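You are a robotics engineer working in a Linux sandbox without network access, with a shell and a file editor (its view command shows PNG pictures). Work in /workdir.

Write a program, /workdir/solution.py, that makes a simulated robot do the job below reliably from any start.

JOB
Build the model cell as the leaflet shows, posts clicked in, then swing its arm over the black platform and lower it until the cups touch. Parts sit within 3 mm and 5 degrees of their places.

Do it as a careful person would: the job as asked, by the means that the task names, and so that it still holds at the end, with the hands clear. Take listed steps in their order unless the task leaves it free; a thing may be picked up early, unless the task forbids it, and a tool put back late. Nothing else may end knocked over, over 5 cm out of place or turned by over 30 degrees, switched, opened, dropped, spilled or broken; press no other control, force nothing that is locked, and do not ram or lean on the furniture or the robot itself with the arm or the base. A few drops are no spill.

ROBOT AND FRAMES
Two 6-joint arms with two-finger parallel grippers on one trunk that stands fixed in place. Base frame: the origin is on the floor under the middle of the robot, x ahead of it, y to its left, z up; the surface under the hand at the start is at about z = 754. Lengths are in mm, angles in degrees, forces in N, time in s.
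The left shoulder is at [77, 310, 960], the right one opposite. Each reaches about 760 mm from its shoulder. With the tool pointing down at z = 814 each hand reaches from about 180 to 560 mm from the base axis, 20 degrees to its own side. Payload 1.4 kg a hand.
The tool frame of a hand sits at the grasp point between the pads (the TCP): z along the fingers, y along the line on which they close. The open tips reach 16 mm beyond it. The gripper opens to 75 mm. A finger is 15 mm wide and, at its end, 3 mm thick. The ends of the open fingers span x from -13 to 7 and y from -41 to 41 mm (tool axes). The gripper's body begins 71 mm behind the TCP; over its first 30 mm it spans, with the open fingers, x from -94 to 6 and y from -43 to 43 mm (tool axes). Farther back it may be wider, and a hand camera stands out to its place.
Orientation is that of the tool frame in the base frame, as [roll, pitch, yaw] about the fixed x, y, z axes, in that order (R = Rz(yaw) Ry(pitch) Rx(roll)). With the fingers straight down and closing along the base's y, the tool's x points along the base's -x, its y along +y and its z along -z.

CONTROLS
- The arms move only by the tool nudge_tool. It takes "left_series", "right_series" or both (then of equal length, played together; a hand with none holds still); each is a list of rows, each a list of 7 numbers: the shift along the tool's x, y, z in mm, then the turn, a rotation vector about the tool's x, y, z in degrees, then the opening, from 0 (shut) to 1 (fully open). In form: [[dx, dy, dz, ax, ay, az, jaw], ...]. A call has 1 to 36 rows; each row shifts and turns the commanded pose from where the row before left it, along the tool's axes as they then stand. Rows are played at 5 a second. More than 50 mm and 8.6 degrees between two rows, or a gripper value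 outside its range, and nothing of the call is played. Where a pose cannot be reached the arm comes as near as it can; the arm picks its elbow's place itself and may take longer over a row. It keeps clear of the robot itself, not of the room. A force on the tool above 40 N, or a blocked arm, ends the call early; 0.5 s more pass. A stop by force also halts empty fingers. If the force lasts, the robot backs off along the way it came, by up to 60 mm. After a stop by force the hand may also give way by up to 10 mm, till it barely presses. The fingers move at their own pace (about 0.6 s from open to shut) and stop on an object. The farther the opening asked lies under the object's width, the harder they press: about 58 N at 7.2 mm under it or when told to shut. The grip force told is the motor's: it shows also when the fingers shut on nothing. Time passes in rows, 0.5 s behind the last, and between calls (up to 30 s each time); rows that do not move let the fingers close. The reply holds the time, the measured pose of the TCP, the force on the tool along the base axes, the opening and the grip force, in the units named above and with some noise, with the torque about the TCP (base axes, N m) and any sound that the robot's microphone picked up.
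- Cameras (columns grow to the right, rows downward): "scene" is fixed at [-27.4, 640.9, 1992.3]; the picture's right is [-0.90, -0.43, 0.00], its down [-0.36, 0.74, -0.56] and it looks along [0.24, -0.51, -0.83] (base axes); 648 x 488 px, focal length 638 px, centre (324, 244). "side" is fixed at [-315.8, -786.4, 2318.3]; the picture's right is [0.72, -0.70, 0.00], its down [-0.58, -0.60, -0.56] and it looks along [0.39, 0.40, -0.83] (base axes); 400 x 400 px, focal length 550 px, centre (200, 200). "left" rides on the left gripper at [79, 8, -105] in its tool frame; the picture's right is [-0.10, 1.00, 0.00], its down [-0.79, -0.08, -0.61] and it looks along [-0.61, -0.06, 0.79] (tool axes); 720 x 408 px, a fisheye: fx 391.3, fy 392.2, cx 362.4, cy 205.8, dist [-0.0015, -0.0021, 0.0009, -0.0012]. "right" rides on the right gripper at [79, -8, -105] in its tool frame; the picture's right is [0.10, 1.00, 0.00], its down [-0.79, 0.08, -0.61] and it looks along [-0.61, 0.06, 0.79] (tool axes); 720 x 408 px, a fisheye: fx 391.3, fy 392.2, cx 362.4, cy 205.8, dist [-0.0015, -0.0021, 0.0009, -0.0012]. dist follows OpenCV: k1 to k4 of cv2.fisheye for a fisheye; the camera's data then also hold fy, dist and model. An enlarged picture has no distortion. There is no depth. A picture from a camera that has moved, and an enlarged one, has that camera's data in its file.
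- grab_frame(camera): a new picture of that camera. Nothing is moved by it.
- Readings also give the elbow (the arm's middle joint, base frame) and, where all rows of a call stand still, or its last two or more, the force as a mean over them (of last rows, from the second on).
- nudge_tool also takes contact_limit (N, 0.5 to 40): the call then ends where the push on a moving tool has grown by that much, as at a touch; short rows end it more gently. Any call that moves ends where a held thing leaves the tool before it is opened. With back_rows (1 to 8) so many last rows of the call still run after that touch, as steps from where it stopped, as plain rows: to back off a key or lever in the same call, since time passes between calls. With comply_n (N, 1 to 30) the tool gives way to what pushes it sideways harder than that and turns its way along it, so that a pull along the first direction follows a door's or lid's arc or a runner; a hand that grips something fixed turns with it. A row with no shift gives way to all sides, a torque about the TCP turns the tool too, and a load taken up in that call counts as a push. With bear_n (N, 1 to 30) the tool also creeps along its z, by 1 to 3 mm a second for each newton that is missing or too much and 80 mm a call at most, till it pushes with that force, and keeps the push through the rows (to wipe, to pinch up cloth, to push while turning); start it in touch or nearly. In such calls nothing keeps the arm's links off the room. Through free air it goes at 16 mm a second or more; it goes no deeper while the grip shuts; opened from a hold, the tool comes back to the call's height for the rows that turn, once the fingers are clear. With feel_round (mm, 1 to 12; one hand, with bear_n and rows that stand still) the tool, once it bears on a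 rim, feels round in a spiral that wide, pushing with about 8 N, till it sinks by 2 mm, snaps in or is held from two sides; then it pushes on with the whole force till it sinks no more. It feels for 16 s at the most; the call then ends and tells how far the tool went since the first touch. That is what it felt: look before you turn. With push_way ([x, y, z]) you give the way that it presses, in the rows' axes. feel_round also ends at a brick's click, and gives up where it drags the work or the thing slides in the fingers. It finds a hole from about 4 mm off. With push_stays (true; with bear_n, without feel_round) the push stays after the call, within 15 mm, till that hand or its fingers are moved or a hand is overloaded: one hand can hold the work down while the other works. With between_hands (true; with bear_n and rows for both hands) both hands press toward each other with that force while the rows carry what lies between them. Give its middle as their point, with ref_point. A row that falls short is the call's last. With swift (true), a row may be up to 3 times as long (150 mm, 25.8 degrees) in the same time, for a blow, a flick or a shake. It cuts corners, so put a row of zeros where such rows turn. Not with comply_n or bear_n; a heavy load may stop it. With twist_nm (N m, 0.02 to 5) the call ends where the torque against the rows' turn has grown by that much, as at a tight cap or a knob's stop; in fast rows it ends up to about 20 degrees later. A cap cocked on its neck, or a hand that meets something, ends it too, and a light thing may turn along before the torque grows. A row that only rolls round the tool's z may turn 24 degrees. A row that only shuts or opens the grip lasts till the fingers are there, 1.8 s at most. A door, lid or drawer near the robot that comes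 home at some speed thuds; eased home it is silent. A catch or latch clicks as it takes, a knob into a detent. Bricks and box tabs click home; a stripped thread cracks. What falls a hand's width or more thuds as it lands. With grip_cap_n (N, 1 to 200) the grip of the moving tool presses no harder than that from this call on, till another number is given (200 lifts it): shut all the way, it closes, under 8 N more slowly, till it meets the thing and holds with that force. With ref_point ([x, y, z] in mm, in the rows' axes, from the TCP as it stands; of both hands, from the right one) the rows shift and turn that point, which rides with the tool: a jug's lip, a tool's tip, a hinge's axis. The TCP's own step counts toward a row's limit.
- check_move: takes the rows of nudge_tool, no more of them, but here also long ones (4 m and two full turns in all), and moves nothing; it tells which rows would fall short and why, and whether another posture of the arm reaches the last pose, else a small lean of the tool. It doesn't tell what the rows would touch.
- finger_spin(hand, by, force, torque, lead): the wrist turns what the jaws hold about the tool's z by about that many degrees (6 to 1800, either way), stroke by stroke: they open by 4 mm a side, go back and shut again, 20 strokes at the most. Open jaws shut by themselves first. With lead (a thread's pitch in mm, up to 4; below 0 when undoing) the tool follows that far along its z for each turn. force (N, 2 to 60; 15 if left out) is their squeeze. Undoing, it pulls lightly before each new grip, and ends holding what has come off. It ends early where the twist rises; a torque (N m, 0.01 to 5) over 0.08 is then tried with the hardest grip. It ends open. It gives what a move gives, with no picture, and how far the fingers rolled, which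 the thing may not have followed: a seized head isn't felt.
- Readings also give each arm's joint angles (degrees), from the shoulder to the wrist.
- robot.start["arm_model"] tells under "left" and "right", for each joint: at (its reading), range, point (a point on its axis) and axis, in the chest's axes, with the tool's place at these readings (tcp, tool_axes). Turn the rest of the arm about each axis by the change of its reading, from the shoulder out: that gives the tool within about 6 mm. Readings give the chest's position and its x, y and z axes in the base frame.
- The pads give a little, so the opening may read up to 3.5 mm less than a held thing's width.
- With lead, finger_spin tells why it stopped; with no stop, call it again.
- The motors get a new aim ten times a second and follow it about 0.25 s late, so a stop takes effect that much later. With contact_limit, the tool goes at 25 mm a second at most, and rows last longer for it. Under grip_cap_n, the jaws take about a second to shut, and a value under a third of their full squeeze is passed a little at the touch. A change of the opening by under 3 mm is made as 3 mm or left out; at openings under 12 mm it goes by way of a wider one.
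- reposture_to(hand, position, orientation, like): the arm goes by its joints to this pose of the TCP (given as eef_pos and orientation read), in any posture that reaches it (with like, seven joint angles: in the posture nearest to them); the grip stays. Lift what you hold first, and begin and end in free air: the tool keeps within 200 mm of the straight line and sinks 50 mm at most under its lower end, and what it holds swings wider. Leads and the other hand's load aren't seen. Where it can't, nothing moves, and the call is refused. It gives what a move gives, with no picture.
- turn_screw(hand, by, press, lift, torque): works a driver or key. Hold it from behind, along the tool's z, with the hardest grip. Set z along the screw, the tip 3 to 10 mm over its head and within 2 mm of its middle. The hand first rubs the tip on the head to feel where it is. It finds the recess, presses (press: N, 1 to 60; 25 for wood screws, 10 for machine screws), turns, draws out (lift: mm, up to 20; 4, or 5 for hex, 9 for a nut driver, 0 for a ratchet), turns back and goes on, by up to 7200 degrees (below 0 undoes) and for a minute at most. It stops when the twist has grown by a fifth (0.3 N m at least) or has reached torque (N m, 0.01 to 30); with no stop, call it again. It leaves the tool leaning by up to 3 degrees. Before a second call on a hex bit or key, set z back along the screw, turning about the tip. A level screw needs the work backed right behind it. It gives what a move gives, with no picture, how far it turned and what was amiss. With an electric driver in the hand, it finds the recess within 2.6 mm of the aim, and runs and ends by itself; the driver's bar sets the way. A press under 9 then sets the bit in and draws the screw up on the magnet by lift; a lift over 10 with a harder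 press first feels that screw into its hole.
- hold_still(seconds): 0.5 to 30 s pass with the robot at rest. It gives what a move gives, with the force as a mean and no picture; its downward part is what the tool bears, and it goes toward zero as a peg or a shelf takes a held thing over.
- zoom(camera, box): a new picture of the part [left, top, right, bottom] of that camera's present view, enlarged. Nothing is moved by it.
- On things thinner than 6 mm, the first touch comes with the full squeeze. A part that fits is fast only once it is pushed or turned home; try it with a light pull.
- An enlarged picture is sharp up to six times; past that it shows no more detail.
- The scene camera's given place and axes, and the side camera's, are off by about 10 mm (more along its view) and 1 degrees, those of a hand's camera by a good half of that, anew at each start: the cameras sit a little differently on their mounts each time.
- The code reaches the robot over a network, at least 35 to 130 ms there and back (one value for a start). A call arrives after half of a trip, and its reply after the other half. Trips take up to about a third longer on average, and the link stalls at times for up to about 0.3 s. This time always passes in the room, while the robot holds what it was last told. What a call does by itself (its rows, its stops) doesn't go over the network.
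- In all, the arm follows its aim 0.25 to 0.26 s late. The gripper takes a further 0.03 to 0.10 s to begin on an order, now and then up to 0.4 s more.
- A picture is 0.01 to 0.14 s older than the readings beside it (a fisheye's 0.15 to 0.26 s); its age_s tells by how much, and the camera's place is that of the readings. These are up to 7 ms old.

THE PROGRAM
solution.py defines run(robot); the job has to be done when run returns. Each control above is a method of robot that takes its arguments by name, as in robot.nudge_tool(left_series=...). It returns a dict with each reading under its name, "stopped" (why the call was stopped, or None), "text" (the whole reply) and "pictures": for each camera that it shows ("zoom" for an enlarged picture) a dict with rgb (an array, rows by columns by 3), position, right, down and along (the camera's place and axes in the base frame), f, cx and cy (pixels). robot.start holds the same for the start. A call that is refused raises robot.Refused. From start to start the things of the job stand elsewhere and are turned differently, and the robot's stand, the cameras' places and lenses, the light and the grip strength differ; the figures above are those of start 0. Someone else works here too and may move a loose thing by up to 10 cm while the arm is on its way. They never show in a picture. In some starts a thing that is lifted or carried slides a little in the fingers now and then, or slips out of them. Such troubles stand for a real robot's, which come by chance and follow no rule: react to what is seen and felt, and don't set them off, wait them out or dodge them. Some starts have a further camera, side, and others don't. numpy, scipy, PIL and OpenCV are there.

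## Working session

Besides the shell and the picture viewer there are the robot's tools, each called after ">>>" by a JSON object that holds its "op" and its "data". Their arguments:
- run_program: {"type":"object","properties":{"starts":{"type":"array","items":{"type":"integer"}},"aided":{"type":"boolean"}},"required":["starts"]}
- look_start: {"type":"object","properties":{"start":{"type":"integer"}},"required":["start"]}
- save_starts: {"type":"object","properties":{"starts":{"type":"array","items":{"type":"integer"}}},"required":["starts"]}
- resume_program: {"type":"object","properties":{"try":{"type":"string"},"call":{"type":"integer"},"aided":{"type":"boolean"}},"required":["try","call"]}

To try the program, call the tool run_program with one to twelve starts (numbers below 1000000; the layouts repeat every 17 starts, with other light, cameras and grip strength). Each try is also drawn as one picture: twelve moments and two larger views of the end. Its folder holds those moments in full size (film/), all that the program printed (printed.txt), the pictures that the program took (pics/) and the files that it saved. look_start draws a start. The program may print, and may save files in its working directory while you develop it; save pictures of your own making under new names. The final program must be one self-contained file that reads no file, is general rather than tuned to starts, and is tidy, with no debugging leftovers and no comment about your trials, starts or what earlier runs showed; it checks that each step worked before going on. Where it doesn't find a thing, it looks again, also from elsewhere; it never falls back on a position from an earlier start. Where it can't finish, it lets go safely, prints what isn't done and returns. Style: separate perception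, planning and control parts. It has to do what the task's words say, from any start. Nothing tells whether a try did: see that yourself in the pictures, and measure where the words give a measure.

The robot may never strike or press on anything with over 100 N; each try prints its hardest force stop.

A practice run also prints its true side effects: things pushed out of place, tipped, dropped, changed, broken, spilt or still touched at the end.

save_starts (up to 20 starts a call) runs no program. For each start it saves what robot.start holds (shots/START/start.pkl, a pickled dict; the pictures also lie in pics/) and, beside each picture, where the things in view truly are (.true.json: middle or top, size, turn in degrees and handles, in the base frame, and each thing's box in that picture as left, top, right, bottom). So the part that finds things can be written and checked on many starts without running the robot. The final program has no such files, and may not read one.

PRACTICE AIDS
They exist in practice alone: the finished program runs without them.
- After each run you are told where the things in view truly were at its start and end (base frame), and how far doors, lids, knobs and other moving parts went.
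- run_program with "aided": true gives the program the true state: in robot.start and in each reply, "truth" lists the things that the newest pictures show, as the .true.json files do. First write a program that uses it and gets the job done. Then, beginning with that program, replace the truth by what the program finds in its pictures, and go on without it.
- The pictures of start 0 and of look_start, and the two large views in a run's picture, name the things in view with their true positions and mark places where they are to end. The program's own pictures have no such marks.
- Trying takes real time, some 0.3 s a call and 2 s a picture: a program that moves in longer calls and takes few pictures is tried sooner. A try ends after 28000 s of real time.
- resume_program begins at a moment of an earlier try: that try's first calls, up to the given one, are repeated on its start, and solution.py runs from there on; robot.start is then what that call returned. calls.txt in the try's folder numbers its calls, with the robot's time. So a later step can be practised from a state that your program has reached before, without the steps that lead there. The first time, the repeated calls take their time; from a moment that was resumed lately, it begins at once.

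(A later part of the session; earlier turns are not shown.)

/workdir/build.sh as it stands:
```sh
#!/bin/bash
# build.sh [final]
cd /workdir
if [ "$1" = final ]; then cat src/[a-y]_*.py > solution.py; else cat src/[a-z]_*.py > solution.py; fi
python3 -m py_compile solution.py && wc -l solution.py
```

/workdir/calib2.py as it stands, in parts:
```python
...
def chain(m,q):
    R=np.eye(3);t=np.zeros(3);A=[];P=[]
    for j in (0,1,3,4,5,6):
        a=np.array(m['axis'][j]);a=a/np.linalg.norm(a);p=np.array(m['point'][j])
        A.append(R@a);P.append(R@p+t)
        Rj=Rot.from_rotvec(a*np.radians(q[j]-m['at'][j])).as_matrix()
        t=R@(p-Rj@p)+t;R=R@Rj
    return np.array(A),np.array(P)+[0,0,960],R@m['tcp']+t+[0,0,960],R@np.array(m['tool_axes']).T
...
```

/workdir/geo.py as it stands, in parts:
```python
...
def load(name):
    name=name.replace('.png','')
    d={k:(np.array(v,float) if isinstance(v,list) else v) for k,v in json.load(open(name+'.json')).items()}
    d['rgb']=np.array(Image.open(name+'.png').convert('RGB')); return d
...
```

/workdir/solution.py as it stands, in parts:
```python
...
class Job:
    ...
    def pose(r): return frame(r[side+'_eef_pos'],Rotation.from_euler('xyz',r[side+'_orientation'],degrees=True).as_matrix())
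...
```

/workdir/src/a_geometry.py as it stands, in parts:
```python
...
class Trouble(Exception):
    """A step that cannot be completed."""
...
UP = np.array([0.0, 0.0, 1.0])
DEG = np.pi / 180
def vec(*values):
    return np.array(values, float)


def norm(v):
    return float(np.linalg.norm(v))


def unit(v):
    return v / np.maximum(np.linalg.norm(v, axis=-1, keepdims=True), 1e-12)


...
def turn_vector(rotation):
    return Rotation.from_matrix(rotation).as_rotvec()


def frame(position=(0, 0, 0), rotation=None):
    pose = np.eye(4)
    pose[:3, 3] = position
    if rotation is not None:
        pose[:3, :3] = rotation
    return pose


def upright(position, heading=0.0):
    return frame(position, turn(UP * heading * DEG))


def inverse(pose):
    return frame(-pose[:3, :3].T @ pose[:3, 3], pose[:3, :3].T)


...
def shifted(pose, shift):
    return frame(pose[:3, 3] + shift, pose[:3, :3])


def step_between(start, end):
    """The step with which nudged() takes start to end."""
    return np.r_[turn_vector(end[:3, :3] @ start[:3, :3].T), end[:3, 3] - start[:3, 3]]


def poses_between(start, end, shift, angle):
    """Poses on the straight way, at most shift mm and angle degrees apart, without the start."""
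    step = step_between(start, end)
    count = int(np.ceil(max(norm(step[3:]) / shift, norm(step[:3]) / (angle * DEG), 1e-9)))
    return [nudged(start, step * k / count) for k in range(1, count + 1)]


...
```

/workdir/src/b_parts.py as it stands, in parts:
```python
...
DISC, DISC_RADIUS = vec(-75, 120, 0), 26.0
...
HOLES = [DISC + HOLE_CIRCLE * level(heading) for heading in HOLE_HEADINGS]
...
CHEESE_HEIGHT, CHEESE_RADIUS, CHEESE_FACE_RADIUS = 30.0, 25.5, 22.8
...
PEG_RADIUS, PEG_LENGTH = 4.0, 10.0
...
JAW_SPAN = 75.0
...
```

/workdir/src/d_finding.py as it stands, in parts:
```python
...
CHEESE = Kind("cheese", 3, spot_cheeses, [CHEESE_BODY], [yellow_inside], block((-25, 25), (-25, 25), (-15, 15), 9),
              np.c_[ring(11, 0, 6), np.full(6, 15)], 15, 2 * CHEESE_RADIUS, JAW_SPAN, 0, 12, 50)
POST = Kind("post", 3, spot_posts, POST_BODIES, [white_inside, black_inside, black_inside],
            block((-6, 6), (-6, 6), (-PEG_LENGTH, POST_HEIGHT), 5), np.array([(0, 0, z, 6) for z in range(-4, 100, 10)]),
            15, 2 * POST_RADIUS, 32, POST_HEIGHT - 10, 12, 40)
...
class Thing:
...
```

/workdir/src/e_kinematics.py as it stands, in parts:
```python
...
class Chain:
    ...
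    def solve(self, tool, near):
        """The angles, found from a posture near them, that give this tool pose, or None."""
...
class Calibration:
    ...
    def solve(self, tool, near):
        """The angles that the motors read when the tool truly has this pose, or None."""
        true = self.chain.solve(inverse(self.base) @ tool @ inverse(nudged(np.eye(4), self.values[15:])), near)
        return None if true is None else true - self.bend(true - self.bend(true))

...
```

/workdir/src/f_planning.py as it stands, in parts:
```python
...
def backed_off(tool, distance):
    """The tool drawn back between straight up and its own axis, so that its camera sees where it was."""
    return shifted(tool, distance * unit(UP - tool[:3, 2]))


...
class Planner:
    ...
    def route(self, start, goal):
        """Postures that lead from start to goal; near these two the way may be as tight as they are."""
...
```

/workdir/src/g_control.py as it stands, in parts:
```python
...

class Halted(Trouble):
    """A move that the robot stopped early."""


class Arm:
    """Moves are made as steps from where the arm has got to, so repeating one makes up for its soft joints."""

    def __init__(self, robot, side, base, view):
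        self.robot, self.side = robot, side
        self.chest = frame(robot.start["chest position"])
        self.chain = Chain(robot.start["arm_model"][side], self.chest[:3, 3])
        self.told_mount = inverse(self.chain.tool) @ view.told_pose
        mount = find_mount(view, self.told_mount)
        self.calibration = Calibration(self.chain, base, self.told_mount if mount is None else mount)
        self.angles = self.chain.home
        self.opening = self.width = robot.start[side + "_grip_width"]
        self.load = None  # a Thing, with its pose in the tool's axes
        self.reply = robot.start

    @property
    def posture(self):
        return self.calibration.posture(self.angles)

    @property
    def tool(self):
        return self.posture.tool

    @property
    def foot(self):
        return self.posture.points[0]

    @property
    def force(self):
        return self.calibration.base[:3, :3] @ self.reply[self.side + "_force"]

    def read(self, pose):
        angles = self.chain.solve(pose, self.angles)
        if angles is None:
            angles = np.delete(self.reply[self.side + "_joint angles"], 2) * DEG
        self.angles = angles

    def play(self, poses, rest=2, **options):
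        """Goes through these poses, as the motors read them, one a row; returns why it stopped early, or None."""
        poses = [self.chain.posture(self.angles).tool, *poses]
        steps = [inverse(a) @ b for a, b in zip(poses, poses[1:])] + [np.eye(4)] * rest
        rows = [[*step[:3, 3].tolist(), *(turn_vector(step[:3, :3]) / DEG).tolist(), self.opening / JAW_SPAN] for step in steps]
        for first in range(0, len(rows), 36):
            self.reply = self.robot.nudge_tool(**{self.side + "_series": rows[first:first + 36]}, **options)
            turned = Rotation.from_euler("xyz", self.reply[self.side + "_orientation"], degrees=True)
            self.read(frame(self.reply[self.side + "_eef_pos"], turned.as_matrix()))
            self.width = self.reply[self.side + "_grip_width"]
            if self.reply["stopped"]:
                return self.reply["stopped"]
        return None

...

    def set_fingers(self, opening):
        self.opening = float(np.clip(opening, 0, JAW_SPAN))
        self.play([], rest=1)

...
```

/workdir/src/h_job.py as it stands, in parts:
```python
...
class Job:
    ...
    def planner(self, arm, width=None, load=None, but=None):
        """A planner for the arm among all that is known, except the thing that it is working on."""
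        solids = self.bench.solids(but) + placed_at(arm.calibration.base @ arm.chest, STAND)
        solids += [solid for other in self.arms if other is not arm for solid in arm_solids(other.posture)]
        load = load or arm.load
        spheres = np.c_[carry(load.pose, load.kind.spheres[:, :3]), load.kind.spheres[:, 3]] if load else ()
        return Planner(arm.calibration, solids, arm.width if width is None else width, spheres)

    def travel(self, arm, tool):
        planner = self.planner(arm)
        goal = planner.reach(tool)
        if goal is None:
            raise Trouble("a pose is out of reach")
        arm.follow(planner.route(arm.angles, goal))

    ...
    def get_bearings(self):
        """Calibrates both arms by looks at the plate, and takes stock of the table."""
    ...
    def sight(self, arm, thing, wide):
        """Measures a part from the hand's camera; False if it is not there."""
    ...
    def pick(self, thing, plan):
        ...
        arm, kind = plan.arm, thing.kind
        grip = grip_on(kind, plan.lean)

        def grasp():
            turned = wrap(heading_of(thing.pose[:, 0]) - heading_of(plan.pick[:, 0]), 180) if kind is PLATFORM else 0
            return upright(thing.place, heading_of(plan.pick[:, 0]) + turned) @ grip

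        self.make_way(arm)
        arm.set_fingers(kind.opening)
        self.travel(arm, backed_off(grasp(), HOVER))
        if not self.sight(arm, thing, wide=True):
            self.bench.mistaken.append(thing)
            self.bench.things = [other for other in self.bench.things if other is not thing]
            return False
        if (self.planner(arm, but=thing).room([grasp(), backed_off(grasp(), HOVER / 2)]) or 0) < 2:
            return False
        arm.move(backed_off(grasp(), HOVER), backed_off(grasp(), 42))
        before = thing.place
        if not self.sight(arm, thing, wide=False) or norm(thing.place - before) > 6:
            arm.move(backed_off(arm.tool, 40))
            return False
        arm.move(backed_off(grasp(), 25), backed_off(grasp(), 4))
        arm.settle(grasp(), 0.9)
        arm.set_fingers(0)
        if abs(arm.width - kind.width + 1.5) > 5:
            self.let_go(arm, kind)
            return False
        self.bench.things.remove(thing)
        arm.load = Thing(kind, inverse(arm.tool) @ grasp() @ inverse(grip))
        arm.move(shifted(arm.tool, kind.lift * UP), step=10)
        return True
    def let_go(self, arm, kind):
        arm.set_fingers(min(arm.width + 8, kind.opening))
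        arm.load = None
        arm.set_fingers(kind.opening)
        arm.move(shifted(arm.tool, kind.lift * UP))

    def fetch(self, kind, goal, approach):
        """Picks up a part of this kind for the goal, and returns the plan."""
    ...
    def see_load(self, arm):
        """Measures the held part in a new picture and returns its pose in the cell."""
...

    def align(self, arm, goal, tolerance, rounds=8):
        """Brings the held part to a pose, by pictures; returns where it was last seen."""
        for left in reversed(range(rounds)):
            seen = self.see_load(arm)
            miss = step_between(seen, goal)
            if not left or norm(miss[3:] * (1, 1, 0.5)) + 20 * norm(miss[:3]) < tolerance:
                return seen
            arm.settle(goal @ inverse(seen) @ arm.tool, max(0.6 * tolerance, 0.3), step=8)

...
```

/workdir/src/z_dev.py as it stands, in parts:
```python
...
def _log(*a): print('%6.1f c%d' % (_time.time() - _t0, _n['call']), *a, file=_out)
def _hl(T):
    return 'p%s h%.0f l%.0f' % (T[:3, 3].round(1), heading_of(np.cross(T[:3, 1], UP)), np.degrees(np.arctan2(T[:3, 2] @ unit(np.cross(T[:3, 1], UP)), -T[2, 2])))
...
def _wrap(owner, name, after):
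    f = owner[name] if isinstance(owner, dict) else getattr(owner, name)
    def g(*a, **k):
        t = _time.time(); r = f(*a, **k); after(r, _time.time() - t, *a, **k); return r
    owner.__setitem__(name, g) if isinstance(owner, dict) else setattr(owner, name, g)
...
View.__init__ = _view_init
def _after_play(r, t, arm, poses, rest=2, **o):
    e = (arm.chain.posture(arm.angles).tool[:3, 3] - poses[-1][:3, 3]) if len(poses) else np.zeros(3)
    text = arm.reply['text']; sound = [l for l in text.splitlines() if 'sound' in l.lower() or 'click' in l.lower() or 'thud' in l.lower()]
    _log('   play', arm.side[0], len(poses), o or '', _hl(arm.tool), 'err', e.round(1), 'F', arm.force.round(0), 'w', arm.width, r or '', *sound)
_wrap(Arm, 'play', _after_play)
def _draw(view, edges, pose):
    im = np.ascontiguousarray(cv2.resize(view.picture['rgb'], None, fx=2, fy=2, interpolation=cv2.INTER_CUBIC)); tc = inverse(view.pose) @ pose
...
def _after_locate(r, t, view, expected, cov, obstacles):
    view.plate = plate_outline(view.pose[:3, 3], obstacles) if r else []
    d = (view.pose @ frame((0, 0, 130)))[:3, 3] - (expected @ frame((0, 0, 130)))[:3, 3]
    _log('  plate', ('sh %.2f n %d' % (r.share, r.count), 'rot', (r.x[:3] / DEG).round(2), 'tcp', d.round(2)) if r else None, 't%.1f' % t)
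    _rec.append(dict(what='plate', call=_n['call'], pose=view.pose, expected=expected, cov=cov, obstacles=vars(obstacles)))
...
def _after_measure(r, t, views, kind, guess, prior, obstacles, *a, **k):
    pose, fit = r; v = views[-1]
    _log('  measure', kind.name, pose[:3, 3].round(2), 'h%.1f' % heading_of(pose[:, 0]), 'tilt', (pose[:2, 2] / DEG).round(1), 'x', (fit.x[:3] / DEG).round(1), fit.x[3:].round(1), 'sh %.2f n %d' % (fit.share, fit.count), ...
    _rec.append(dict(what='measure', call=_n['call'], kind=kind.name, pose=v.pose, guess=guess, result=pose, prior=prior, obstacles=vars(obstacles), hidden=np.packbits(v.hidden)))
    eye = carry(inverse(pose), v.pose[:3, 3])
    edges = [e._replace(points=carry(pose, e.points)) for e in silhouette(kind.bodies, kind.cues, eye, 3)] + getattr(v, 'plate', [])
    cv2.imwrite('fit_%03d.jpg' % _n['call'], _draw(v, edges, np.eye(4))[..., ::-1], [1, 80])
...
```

```bash
cd /workdir
python3 - <<'EOF'
p='/workdir/src/g_control.py'; s=open(p).read()
a=s.index('    def play('); b=s.index('    def set_fingers')
s=s[:a]+'''    def play(self, aims, rest=2, **options):
        """Commands these poses, one a row; returns whether they were all played."""
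        aims = [self.aim, *aims]
        steps = [inverse(a) @ b for a, b in zip(aims, aims[1:])] + [np.eye(4)] * rest
        rows = [[*step[:3, 3].tolist(), *(turn_vector(step[:3, :3]) / DEG).tolist(), self.opening / JAW_SPAN] for step in steps]
        self.aim = aims[-1]
        for first in range(0, len(rows), 36):
            self.reply = self.robot.nudge_tool(**{self.side + "_series": rows[first:first + 36]}, **options)
            turned = Rotation.from_euler("xyz", self.reply[self.side + "_orientation"], degrees=True)
            self.read(frame(self.reply[self.side + "_eef_pos"], turned.as_matrix()))
            self.width = self.reply[self.side + "_grip_width"]
            if self.reply["stopped"] or "out of reach" in self.reply["text"]:
                self.aim = self.reading
                return False
        return True

    def go(self, aims, rest=2):
        if not self.play(aims, rest):
            raise Halted(f"the {self.side} arm did not get through its move")

    def follow(self, route):
        """Travels through a list of postures."""
        aims = [self.aim]
        for a, b in zip(route, route[1:]):
            count = len(poses_between(aims[-1], self.chain.posture(b).tool, 30, 6.5))
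            for angles in np.linspace(a, b, count + 1)[1:]:
                aims += poses_between(aims[-1], self.chain.posture(angles).tool, 45, 8)
            aims.append(aims[-1])
        self.go(aims[1:], rest=1)

    def aim_for(self, tool):
        """What the readings are when the tool truly has this pose."""
        angles = self.calibration.solve(tool, self.angles)
        if angles is None:
            raise Trouble("a pose is out of reach")
        return self.chain.posture(angles).tool

    def move(self, *tools, step=15):
        """Goes on straight lines through true tool poses."""
        aims = [self.aim]
        for tool in tools:
            aims += poses_between(aims[-1], self.aim_for(tool), step, 4)
        self.go(aims[1:])

    def correct(self, tool):
        """Shifts the command by what the arm falls short of a near pose, but never far beyond that pose."""
        wanted = self.aim_for(tool)
        lead = self.aim[:3, 3] - self.reading[:3, 3]
        aim = shifted(wanted, lead * min(1, MOST_LEAD / (norm(lead) + 1e-9)))
        self.go(poses_between(self.aim, aim, max(norm(step_between(self.aim, aim)[3:]) / 2.9, 0.5), 4))

    def settle(self, tool, tolerance, rounds=4):
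        """Corrects until the tool is within the tolerance (in x, y and z) of a pose; returns whether it is."""
        for left in range(rounds, -1, -1):
            if norm((self.tool[:3, 3] - tool[:3, 3]) / tolerance) < 1:
                return True
            if left:
                self.correct(tool)
        return False

'''+s[b:]
s=s.replace('''    """Moves are made as steps from where the arm has got to, so repeating one makes up for its soft joints."""''','''    """An arm with soft joints: it comes to rest some millimetres from its aim, which corrections make up for."""''')
s=s.replace('''        self.angles = self.chain.home
''','''        self.angles, self.aim = self.chain.home, self.chain.tool
''')
s=s.replace('''    @property
    def foot(self):''','''    @property
    def reading(self):
        return self.chain.posture(self.angles).tool

    @property
    def foot(self):''')
s=s.replace('''class Halted(Trouble):''','''MOST_LEAD = 4.0


class Halted(Trouble):''')
open(p,'w').write(s)

p='/workdir/src/h_job.py'; s=open(p).read()
s=s.replace('''        arm.move(backed_off(grasp(), 25), backed_off(grasp(), 4))
        arm.settle(grasp(), 0.9)''','''        arm.move(backed_off(grasp(), 25), backed_off(grasp(), 8), backed_off(grasp(), 3), grasp())
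        arm.settle(grasp(), 1.5)''')
s=s.replace("        arm.set_fingers(kind.opening)\n        self.travel(","        arm.opening = kind.opening\n        self.travel(")
s=s.replace("arm.width if width is None else width","max(arm.width, arm.opening) if width is None else width")
a=s.index('    def align(')
s=s[:a]+'''    def align(self, arm, goal, tolerance, rounds=5):
        """Brings the held part to a pose, by pictures; returns where it was last seen."""
        for left in range(rounds, -1, -1):
            seen = self.see_load(arm)
            miss = step_between(seen, goal)
            if not left or (norm(miss[3:] / tolerance) < 1 and norm(miss[:3]) < 1.2 * DEG):
                return seen
            tool = goal @ inverse(seen) @ arm.tool
            if norm(miss[3:]) > 5:
                arm.move(shifted(tool, -0.2 * miss[3:]), tool, step=6)
            arm.settle(tool, 0.8 * tolerance)

    def stack_cheese(self, layer):
        goal = frame(DISC + (layer + 0.5) * CHEESE_HEIGHT * UP)
        plan = self.fetch(CHEESE, goal, 30 * UP)
        arm = plan.arm
        self.travel(arm, shifted(plan.put, 25 * UP) @ inverse(arm.load.pose))
        seen = self.align(arm, shifted(plan.put, 2.5 * UP), vec(0.8, 0.8, 2))
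        self.let_go(arm, CHEESE)
        thing = Thing(CHEESE, upright(seen[:3, 3] * (1, 1, 0) + goal[2, 3] * UP), built=True)
        self.bench.things.append(thing)
        self.sight(arm, thing, wide=False)

    def fit_post(self, hole):
        outward = unit(hole - DISC)
        approach = 30 * UP + 16 * outward
        plan = self.fetch(POST, frame(hole), approach)
        arm = plan.arm
        self.travel(arm, shifted(plan.put, approach) @ inverse(arm.load.pose))
        self.zoom(arm)
        self.align(arm, shifted(plan.put, (PEG_LENGTH + 5) * UP + 4 * outward), 2.5)
        seen = self.align(arm, shifted(plan.put, (PEG_LENGTH + 2) * UP), vec(0.7, 0.7, 2))
        self.zoom(arm)
        start = arm.aim
        for down in (5, 10, 15, 20, 26, 32, 40, 48):
            arm.go(poses_between(arm.aim, shifted(start, -down * UP), 2.5, 4))
            self.see_load(arm)
            if down in (10, 20, 48):
                self.zoom(arm)
        arm.move(arm.tool)
        self.see_load(arm)
        self.let_go(arm, POST)
        thing = Thing(POST, frame(hole), built=True)
        self.bench.things.append(thing)
        self.sight(arm, thing, wide=False)

    def zoom(self, arm):
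        self.robot.zoom(camera=arm.side, box=[290, 30, 450, 190])


def run(robot):
    job = Job(robot)
    job.get_bearings()
    job.fit_post(HOLES[1])
'''
open(p,'w').write(s)

p='/workdir/src/z_dev.py'; s=open(p).read()
a=s.index('def _after_play'); b=s.index("_wrap(Arm, 'play'")
s=s[:a]+'''def _after_play(r, t, arm, poses, rest=2, **o):
    e = step_between(arm.aim, arm.reading)
    extra = [l[:130] for l in arm.reply['text'].splitlines() if not l.startswith(('left_', 'right_', 'chest', 'time_s', 'left joints', 'right joints'))]
    _log('   play', arm.side[0], len(poses), o or '', _hl(arm.tool), 'err', e[3:].round(1), 'r%.1f' % (norm(e[:3]) / DEG), 'F', arm.force.round(0), 'w', arm.width, *extra)
    _rec.append(dict(what='play', call=_n['call'], side=arm.side, aim=arm.aim, angles=arm.angles, reply={k: v for k, v in arm.reply.items() if k.startswith(arm.side)}))
'''+s[b:]
s=s.replace('''_log('  plate', ('sh %.2f n %d' % (r.share, r.count), 'rot', (r.x[:3] / DEG).round(2), 'tcp', d.round(2)) if r else None, 't%.1f' % t)''','''_log('  plate', 'sh %.2f n %d rot %s tcp %s' % (r.share, r.count, (r.x[:3] / DEG).round(2), d.round(1)) if r else None)''')
s=s.replace("_log('  measure', kind.name, pose[:3, 3].round(2)","_log('  measure', kind.name, pose[:3, 3].round(1)").replace("'sh %.2f n %d' % (fit.share, fit.count), 't%.1f' % t)\n    _rec.append(dict(what='measure'","'sh %.2f n %d' % (fit.share, fit.count))\n    _rec.append(dict(what='measure'")
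open(p,'w').write(s)
EOF
./build.sh
```

```text
1517 solution.py
```

>>> {"op": "run_program", "data": {"starts": [1], "aided": true}}

```text
start 1: the program ran to its end; ended at 92 s after 63 calls; force stops 0; side effects: none; picture: runs/011_start1/film.png
truly, at the start (base frame, mm): model platform middle [378.0, -370.0, 749.0], turned -37.0 degrees; model cheese middle [349.0, 251.0, 755.0], turned -124.0 degrees; model cheese middle [564.0, 147.0, 755.0], turned 50.0 degrees; model cheese middle [575.0, 295.0, 755.0], turned -65.0 degrees; magazine post middle [490.0, 268.0, 808.0], turned -90.0 degrees; magazine post middle [490.0, 220.0, 808.0], turned -90.0 degrees; magazine post middle [490.0, 172.0, 808.0], turned -90.0 degrees; model arm middle [458.0, -96.0, 907.0], turned to 35.0 degrees (shut -6.0, open 40.0); model arm turret middle [446.0, -65.0, 803.0], turned to 70.0 degrees (shut -25.0, open 85.0); model cell leaflet middle [649.0, -191.0, 873.0], turned -84.0 degrees
truly, at the end (base frame, mm): model platform middle [378.0, -370.0, 749.0], turned -37.0 degrees; model cheese middle [349.0, 251.0, 755.0], turned -124.0 degrees; model cheese middle [564.0, 147.0, 755.0], turned 50.0 degrees; model cheese middle [575.0, 295.0, 755.0], turned -65.0 degrees; magazine post middle [490.0, 268.0, 808.0], turned -90.0 degrees; magazine post middle [490.0, 220.0, 808.0], turned -90.0 degrees; magazine post middle [413.0, 47.0, 760.0], turned -114.0 degrees; model arm turret middle [446.0, -65.0, 803.0], turned to 70.0 degrees (shut -25.0, open 85.0); model arm middle [458.0, -96.0, 907.0], turned to 35.0 degrees (shut -6.0, open 40.0); model cell leaflet middle [649.0, -191.0, 873.0], turned -84.0 degrees
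truly, parts that move: model arm turns from -6 (shut) to 40 (open) degrees: 35 at the start, 35 to 35 on the way, 35 at the end; model arm turret turns from -25 (shut) to 85 (open) degrees: 70 at the start, 70 to 70 on the way, 70 at the end
```

```bash
cd /workdir && ls runs/011_start1 runs/011_start1/pics && cat runs/011_start1/out.txt | head -100
```

```text
runs/011_start1:
calls.txt
film
film.png
fit_022.jpg
fit_024.jpg
fit_031.jpg
fit_034.jpg
fit_035.jpg
fit_037.jpg
fit_040.jpg
fit_042.jpg
fit_045.jpg
fit_047.jpg
fit_050.jpg
fit_052.jpg
fit_054.jpg
fit_056.jpg
fit_059.jpg
fit_063.jpg
out.txt
pics
printed.txt
rec.pkl
solution.py

runs/011_start1/pics:
000_left.json
000_left.png
000_right.json
000_right.png
000_scene.json
000_scene.png
000_side.json
000_side.png
003_right.json
003_right.png
005_right.json
005_right.png
008_right.json
008_right.png
010_right.json
010_right.png
014_left.json
014_left.png
017_left.json
017_left.png
019_left.json
019_left.png
022_left.json
022_left.png
024_scene.json
024_scene.png
025_side.json
025_side.png
028_left.json
028_left.png
030_left.json
030_left.png
038_zoom.json
038_zoom.png
039_left.json
039_left.png
042_left.json
042_left.png
043_left.json
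043_left.png
046_left.json
046_left.png
047_zoom.json
047_zoom.png
049_left.json
049_left.png
051_left.json
051_left.png
052_zoom.json
052_zoom.png
054_left.json
054_left.png
057_left.json
057_left.png
058_zoom.json
058_zoom.png
060_left.json
060_left.png
062_left.json
062_left.png
065_left.json
065_left.png
067_left.json
067_left.png
068_zoom.json
068_zoom.png
070_left.json
070_left.png
075_left.json
075_left.png
   2.3 c0   plate sh 0.97 n 280 rot [ 0.48  0.15 -0.37] tcp [5.7 7.7 1.6]
   2.6 c0   plate sh 0.93 n 363 rot [-0.52  0.1   0.36] tcp [-6.6 -5.9  5.7]
   3.1 c0   plate sh 0.97 n 263 rot [-0.1  -4.51 -1.45] tcp [-7.   7.9  1.1]
   3.7 c0   plate sh 1.00 n 230 rot [-0.37 -0.61 -0.79] tcp [-5.4  2.8 -0.9]
   4.3 c0  stock [('ch', -96.0, 324.0), ('ch', 128.0, 368.0), ('ch', 120.0, 224.0), ('po', 48.0, 352.0), ('po', 48.0, 252.0), ('po', 48.0, 304.0), ('pl', -72.0, -300.0)] t0.6
   6.7 c0   route 2 clear 76..70 q [ 21.   2. 109.  63.  89.  -1.] t0.0
  16.3 c1    play r 5  p[-144.9 -131.5  190.4] h21 l5 err [ 0.1  0.6 -0. ] r0.4 F [1. 0. 0.] w 74.9
  17.6 c2   plate sh 1.00 n 328 rot [ 0.14 -0.06  0.08] tcp [-0.9 -0.1  1.7]
  17.6 c2   route 2 clear 70..62 q [ 15.  12. 110.  54.  87. -38.] t0.0
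  19.6 c3    play r 6  p[ -96.9 -167.1  141.2] h52 l5 err [-0.5 -0.1  1.6] r0.4 F [-1. -0. -0.] w 74.9
  20.7 c4   plate sh 0.99 n 160 rot [ 0.2  -0.27 -0.  ] tcp [0.1 0.7 0. ]
  20.7 c4   route 2 clear 63..51 q [ 33.   0. 129.  38. 104.  46.] t0.0
  24.8 c5    play r 12  p[-150.8  -83.8  118.8] h-16 l20 err [-0.9  0.5 -0.7] r0.2 F [ 2. -0.  0.] w 74.9
  26.0 c6   plate sh 0.99 n 302 rot [ 0.11  0.17 -0.17] tcp [-0.2 -1.3 -1. ]
  26.1 c6   route 2 clear 52..72 q [ -8.  -1. 113.  64.  88. -19.] t0.0
  28.9 c7    play r 8  p[-151.9 -265.7  189.6] h10 l5 err [-2.4  0.7 -0.8] r0.3 F [-1.  1. -1.] w 74.9
  29.8 c8   plate sh 0.99 n 346 rot [ 0.33 -0.04  0.05] tcp [ 0.8 -0.9  0.3]
  29.9 c8   route 2 clear 71..82 q [-45.  -0. 108.  63.  88. -10.] t0.0
  32.6 c9    play r 9  p[-197.8 -414.5  208.8] h-35 l11 err [-3.1  1.4 -1. ] r0.1 F [ 0.  1. -1.] w 74.9
  32.6 c9   route 2 clear 112..82 q [40. 24. 85. 70. 92.  2.] t0.0
  36.8 c10    play l 15  p[-130.3  159.8  190.2] h-40 l5 err [-0.7  1.3 -0.1] r0.1 F [-1.  1. -0.] w 74.9
  38.0 c11   plate sh 0.99 n 191 rot [0.68 0.32 0.06] tcp [ 2.4 -7.2 -9.2]
  38.0 c11   route 2 clear 73..67 q [ 48.  15. 112.  42. 106.  46.] t0.0
  40.9 c12    play l 8  p[-153.7  123.4  117.3] h-2 l20 err [-0.3  0.1 -2. ] r0.4 F [ 1. -1. -1.] w 74.9
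  42.0 c13   plate sh 0.99 n 356 rot [ 0.01 -0.14 -0.05] tcp [-0.7  1.3 -0.3]
  42.0 c13   route 2 clear 68..55 q [ 36.  31.  85.  64.  89. -35.] t0.0
  45.3 c14    play l 13  p[-77.  167.6 139.8] h-73 l5 err [0.2 0.8 0.2] r0.4 F [-0.  0. -0.] w 74.9
  46.2 c15   plate sh 1.00 n 277 rot [ 0.04 -0.01 -0.09] tcp [-0.3 -0.6 -0.2]
  46.2 c15   route 2 clear 55..87 q [ 18.   6. 106.  67.  91. -16.] t0.0
  48.6 c16    play l 7  p[-131.6  302.1  190.1] h-36 l5 err [ 2.6 -0.5 -0.4] r0.5 F [ 0. -1.  0.] w 74.9
  49.9 c17   plate sh 1.00 n 206 rot [-0.04  0.01 -0.04] tcp [ 0.1 -0.5  0.1]
  49.9 c17   route 2 clear 89..82 q [-44.   0. 109.  64.  91.  -7.] t0.0
  52.6 c18    play l 12  p[-209.7  564.4  204.5] h35 l11 err [-1.5 -1.8 -0.5] r0.4 F [1. 0. 1.] w 74.9
  56.9 c20  stock [('ch', -96.0, 324.0), ('ch', 120.0, 220.0), ('ch', 132.0, 368.0), ('po', 44.0, 244.0), ('po', 44.0, 344.0), ('po', 48.0, 300.0), ('pl', -68.0, -292.0)] t3.3
  69.1 c20  plan post [ 44. 244.   0.] (211, 'left', 10, 0, -30) t3.8
  69.1 c20   route 2 clear 81..62 q [17. 44. 51. 79. 95. 18.] t0.0
  81.0 c21    play l 15  p[ 29.3 243.  191.5] h-0 l10 err [-2.3 -1.   0.6] r0.2 F [ 5. -2.  1.] w 32.6
  81.9 c22   plate sh 1.00 n 86 rot [-0.07 -0.09 -0.08] tcp [-0.  -0.7  0.7]
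  82.0 c22   measure post [ 45.4 246.8  -0.9] h-0.0 tilt [-0.  0.] x [-0. -0. -0.] [ 1.4  2.8 -0.9] sh 0.86 n 157
  82.0 c22  stock [('ch', -96.0, 324.0), ('ch', 120.0, 220.0), ('ch', 132.0, 368.0), ('po', 45.0, 247.0), ('po', 44.0, 344.0), ('po', 48.0, 300.0), ('pl', -68.0, -292.0)] t0.0
  83.6 c23    play l 4  p[ 35.8 245.  153.7] h-0 l10 err [-0.5 -1.8  1.6] r0.3 F [ 0. -0.  2.] w 32.6
  84.4 c24   plate sh 1.00 n 95 rot [ 0.04  0.05 -0.12] tcp [-0.2 -0.9 -0.6]
  84.5 c24   measure post [ 46.1 246.8  -2.5] h-0.0 tilt [-0.  0.] x [ 0. -0. -0.] [ 0.7 -0.  -1.5] sh 0.95 n 172
  86.4 c25    play l 6  p[ 40.8 245.7 111. ] h-0 l10 err [ 0.2 -1.   2.3] r0.4 F [-1.  0.  1.] w 32.6
  88.0 c26    play l 3  p[ 40.9 246.7 108.8] h-0 l10 err [ 0.4 -1.   2.4] r0.5 F [ 0. -0.  0.] w 32.6
  89.5 c27    play l 0  p[ 40.6 246.9 108.2] h-0 l10 err [ 0.1 -0.8  1.8] r0.3 F [-1.  0. -0.] w 10.9
  92.7 c28    play l 5  p[ 39.4 246.9 144.4] h-0 l10 err [-1.2 -0.  -3.7] r0.5 F [ 0. -0. -1.] w 10.9
  92.9 c28   route 3 clear 24..20 q [36. 22. 97. 54. 93.  7.] t0.2
  98.4 c29    play l 9  p[-103.7  166.3  138.9] h-30 l10 err [ 0.5  0.8 -1.7] r0.5 F [-0. -1.  0.] w 10.9
 100.3 c31   plate sh 0.97 n 152 rot [-0.01  0.02  0.14] tcp [ 0.4  1.2 -0.1]
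 100.3 c31   measure post [-95.9 162.6  25.3] h-30.1 tilt [-2.1  1.4] x [-1.4 -2.5  0. ] [ 3.4 -1.6 -2.9] sh 0.55 n 105
 103.1 c32    play l 4  p[-98.4 154.9 129.1] h-30 l7 err [-1.4  1.9  0.2] r0.3 F [-1.  0.  1.] w 10.9
 105.2 c33    play l 3  p[-96.9 152.2 128.5] h-30 l7 err [-1.3  1.1 -0.2] r0.2 F [-1.  2. -0.] w 10.9
 106.0 c34   plate sh 0.97 n 154 rot [ 0.   -0.05  0.14] tcp [0.5 1.  0. ]
 106.1 c34   measure post [-92.4 151.3  13.7] h-30.2 tilt [-0.2 -0.1] x [-0. -0.  0.] [ 0.4 -0.3 -0.9] sh 0.44 n 84
 107.2 c35   plate sh 0.97 n 154 rot [ 0.   -0.04  0.12] tcp [0.4 0.8 0. ]
 107.2 c35   measure post [-92.4 151.4  13.9] h-30.2 tilt [-0.  -0.2] x [0.1 0.1 0. ] [-0.1  0.1  0.2] sh 0.43 n 82
 110.0 c36    play l 3  p[-95.9 150.4 127. ] h-30 l7 err [-1.2  1.4  0.2] r0.3 F [-1.  0. -0.] w 10.9
 110.9 c37   plate sh 0.98 n 158 rot [-0.01 -0.07  0.13] tcp [0.6 0.7 0. ]
 111.0 c37   measure post [-91.6 149.3  12.3] h-30.2 tilt [ 0.1 -0.3] x [0.  0.1 0. ] [ 0.  -0.  -0.3] sh 0.41 n 79
 113.9 c39    play l 2  p[-94.1 149.1 123.2] h-30 l8 err [0.5 0.1 1.4] r0.3 F [0. 0. 1.] w 10.9
 114.8 c40   plate sh 0.99 n 162 rot [-0.01 -0.06  0.09] tcp [0.3 0.7 0.1]
 114.9 c40   measure post [-90.6 148.3   8.1] h-30.2 tilt [ 0.7 -0.7] x [0.6 0.9 0. ] [-1.2  0.8 -0.4] sh 0.39 n 71
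 117.3 c41    play l 2  p[-94.  149.2 118.1] h-30 l8 err [0.5 0.2 1.3] r0.2 F [ 0.  1. -1.] w 10.9
 118.1 c42   plate sh 0.98 n 157 rot [-0.02 -0.06  0.07] tcp [0.3 0.7 0.1]
 118.1 c42   measure post [-90.6 148.4   2.7] h-30.2 tilt [ 0.8 -0.7] x [0.  0.1 0. ] [ 0.1 -0.1 -0.3] sh 0.37 n 67
 121.3 c44    play l 2  p[-94.2 149.1 117.1] h-30 l8 err [0.3 0.1 5.3] r0.3 F [1. 0. 4.] w 10.9
 122.2 c45   plate sh 0.98 n 157 rot [-0.02 -0.07  0.12] tcp [0.5 0.9 0.1]
 122.3 c45   measure post [-90.8 148.3   2. ] h-30.2 tilt [ 0.7 -0.7] x [-0.1 -0.   0. ] [-0.1 -0.   0. ] sh 0.35 n 64
 124.7 c46    play l 2  p[-94.6 149.3 117. ] h-30 l8 err [-0.1  0.2 10.1] r0.3 F [ 1. -1.  6.] w 10.9
 125.6 c47   plate sh 0.98 n 158 rot [-0.03 -0.09  0.14] tcp [0.6 1.  0.2]
 125.6 c47   measure post [-90.9 148.4   1.9] h-30.2 tilt [ 0.6 -0.6] x [-0.  0.  0.] [-0.2  0.1 -0. ] sh 0.34 n 61
 128.4 c49    play l 3  p[-94.4 149.4 116.9] h-30 l8 err [ 0.1  0.3 16. ] r0.4 F [ 0. -1.  8.] w 10.9
 129.1 c50   plate sh 0.99 n 159 rot [-0.03 -0.09  0.12] tcp [0.5 0.8 0.3]
 129.2 c50   measure post [-90.7 148.3   2.1] h-30.2 tilt [ 0.8 -0.7] x [0.2 0.1 0. ] [ 0.1 -0.   0.1] sh 0.38 n 69
 131.5 c51    play l 3  p[-92.5 148.2 116.4] h-30 l9 err [ 2.  -0.9 21.3] r1.3 F [ 1. -1. 10.] w 10.9
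 132.3 c52   plate sh 0.98 n 163 rot [-0.03 -0.13  0.08] tcp [0.4 0.5 0.5]
 132.3 c52   measure post [-90.5 148.1   2.5] h-30.2 tilt [ 1.9 -1.3] x [1.2 2.1 0. ] [-3.7  2.1  0.7] sh 0.37 n 67
 135.1 c53    play l 4  p[-89.1 146.5 115.8] h-30 l10 err [ 5.3 -2.5 28.4] r2.3 F [ 1. -1. 14.] w 10.9
 136.1 c54   plate sh 0.94 n 161 rot [-0.05 -0.14  0.11] tcp [0.7 0.6 0.7]
 136.1 c54   measure post [-87.8 146.6   3. ] h-30.2 tilt [ 2.3 -1.6] x [0.8 1.3 0. ] [-2.5  1.5  1.1] sh 0.38 n 69
 140.0 c55    play l 4  p[-87.2 145.4 115.1] h-30 l11 err [ 7.1 -3.7 35.5] r3.2 F [ 1. -1. 18.] w 10.9
 140.9 c56   plate sh 0.93 n 162 rot [-0.08 -0.17  0.09] tcp [0.6 0.6 0.8]
 141.0 c56   measure post [-87.7 146.5   3.5] h-30.2 tilt [ 3.3 -2. ] x [0.9 1.8 0. ] [-3.5  1.9  0.8] sh 0.41 n 74
 145.6 c58    play l 3  p[-87.2 145.1 116.1] h-30 l11 err [-0.1  0.   0.7] r0.5 F [ 0. -1.  1.] w 10.9
 146.5 c59   plate sh 0.95 n 161 rot [ 0.03 -0.06  0.11] tcp [ 0.3  1.1 -0.2]
 146.5 c59   measure post [-90.3 148.1   3.2] h-30.2 tilt [ 4.8 -3. ] x [ 1.1  1.8 -0. ] [-2.6  1.7 -0.3] sh 0.44 n 80
 148.5 c60    play l 0  p[-88.1 145.9 116.1] h-30 l11 err [-1.   0.7  0.9] r0.2 F [-1.  1. -0.] w 18.9
 149.5 c61    play l 0  p[-88.7 145.8 115.2] h-30 l11 err [-1.6  0.6  0. ] r0.2 F [ 0. -0. -0.] w 32.0
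 151.1 c62    play l 3  p[-89.5 146.1 151.1] h-30 l10 err [-0.9  0.3 -4. ] r0.4 F [ 0. -0. -0.] w 32.0
 151.9 c63   plate sh 0.98 n 182 rot [ 0.02 -0.03  0.13] tcp [0.2 0.9 0.2]
 152.0 c63   measure post [-90.  151.9   0. ] h0.0 tilt [0. 0.] x [-0.  0.  0.] [1.6 3.1 0. ] sh 0.15 n 27
 152.0 c63 end
```

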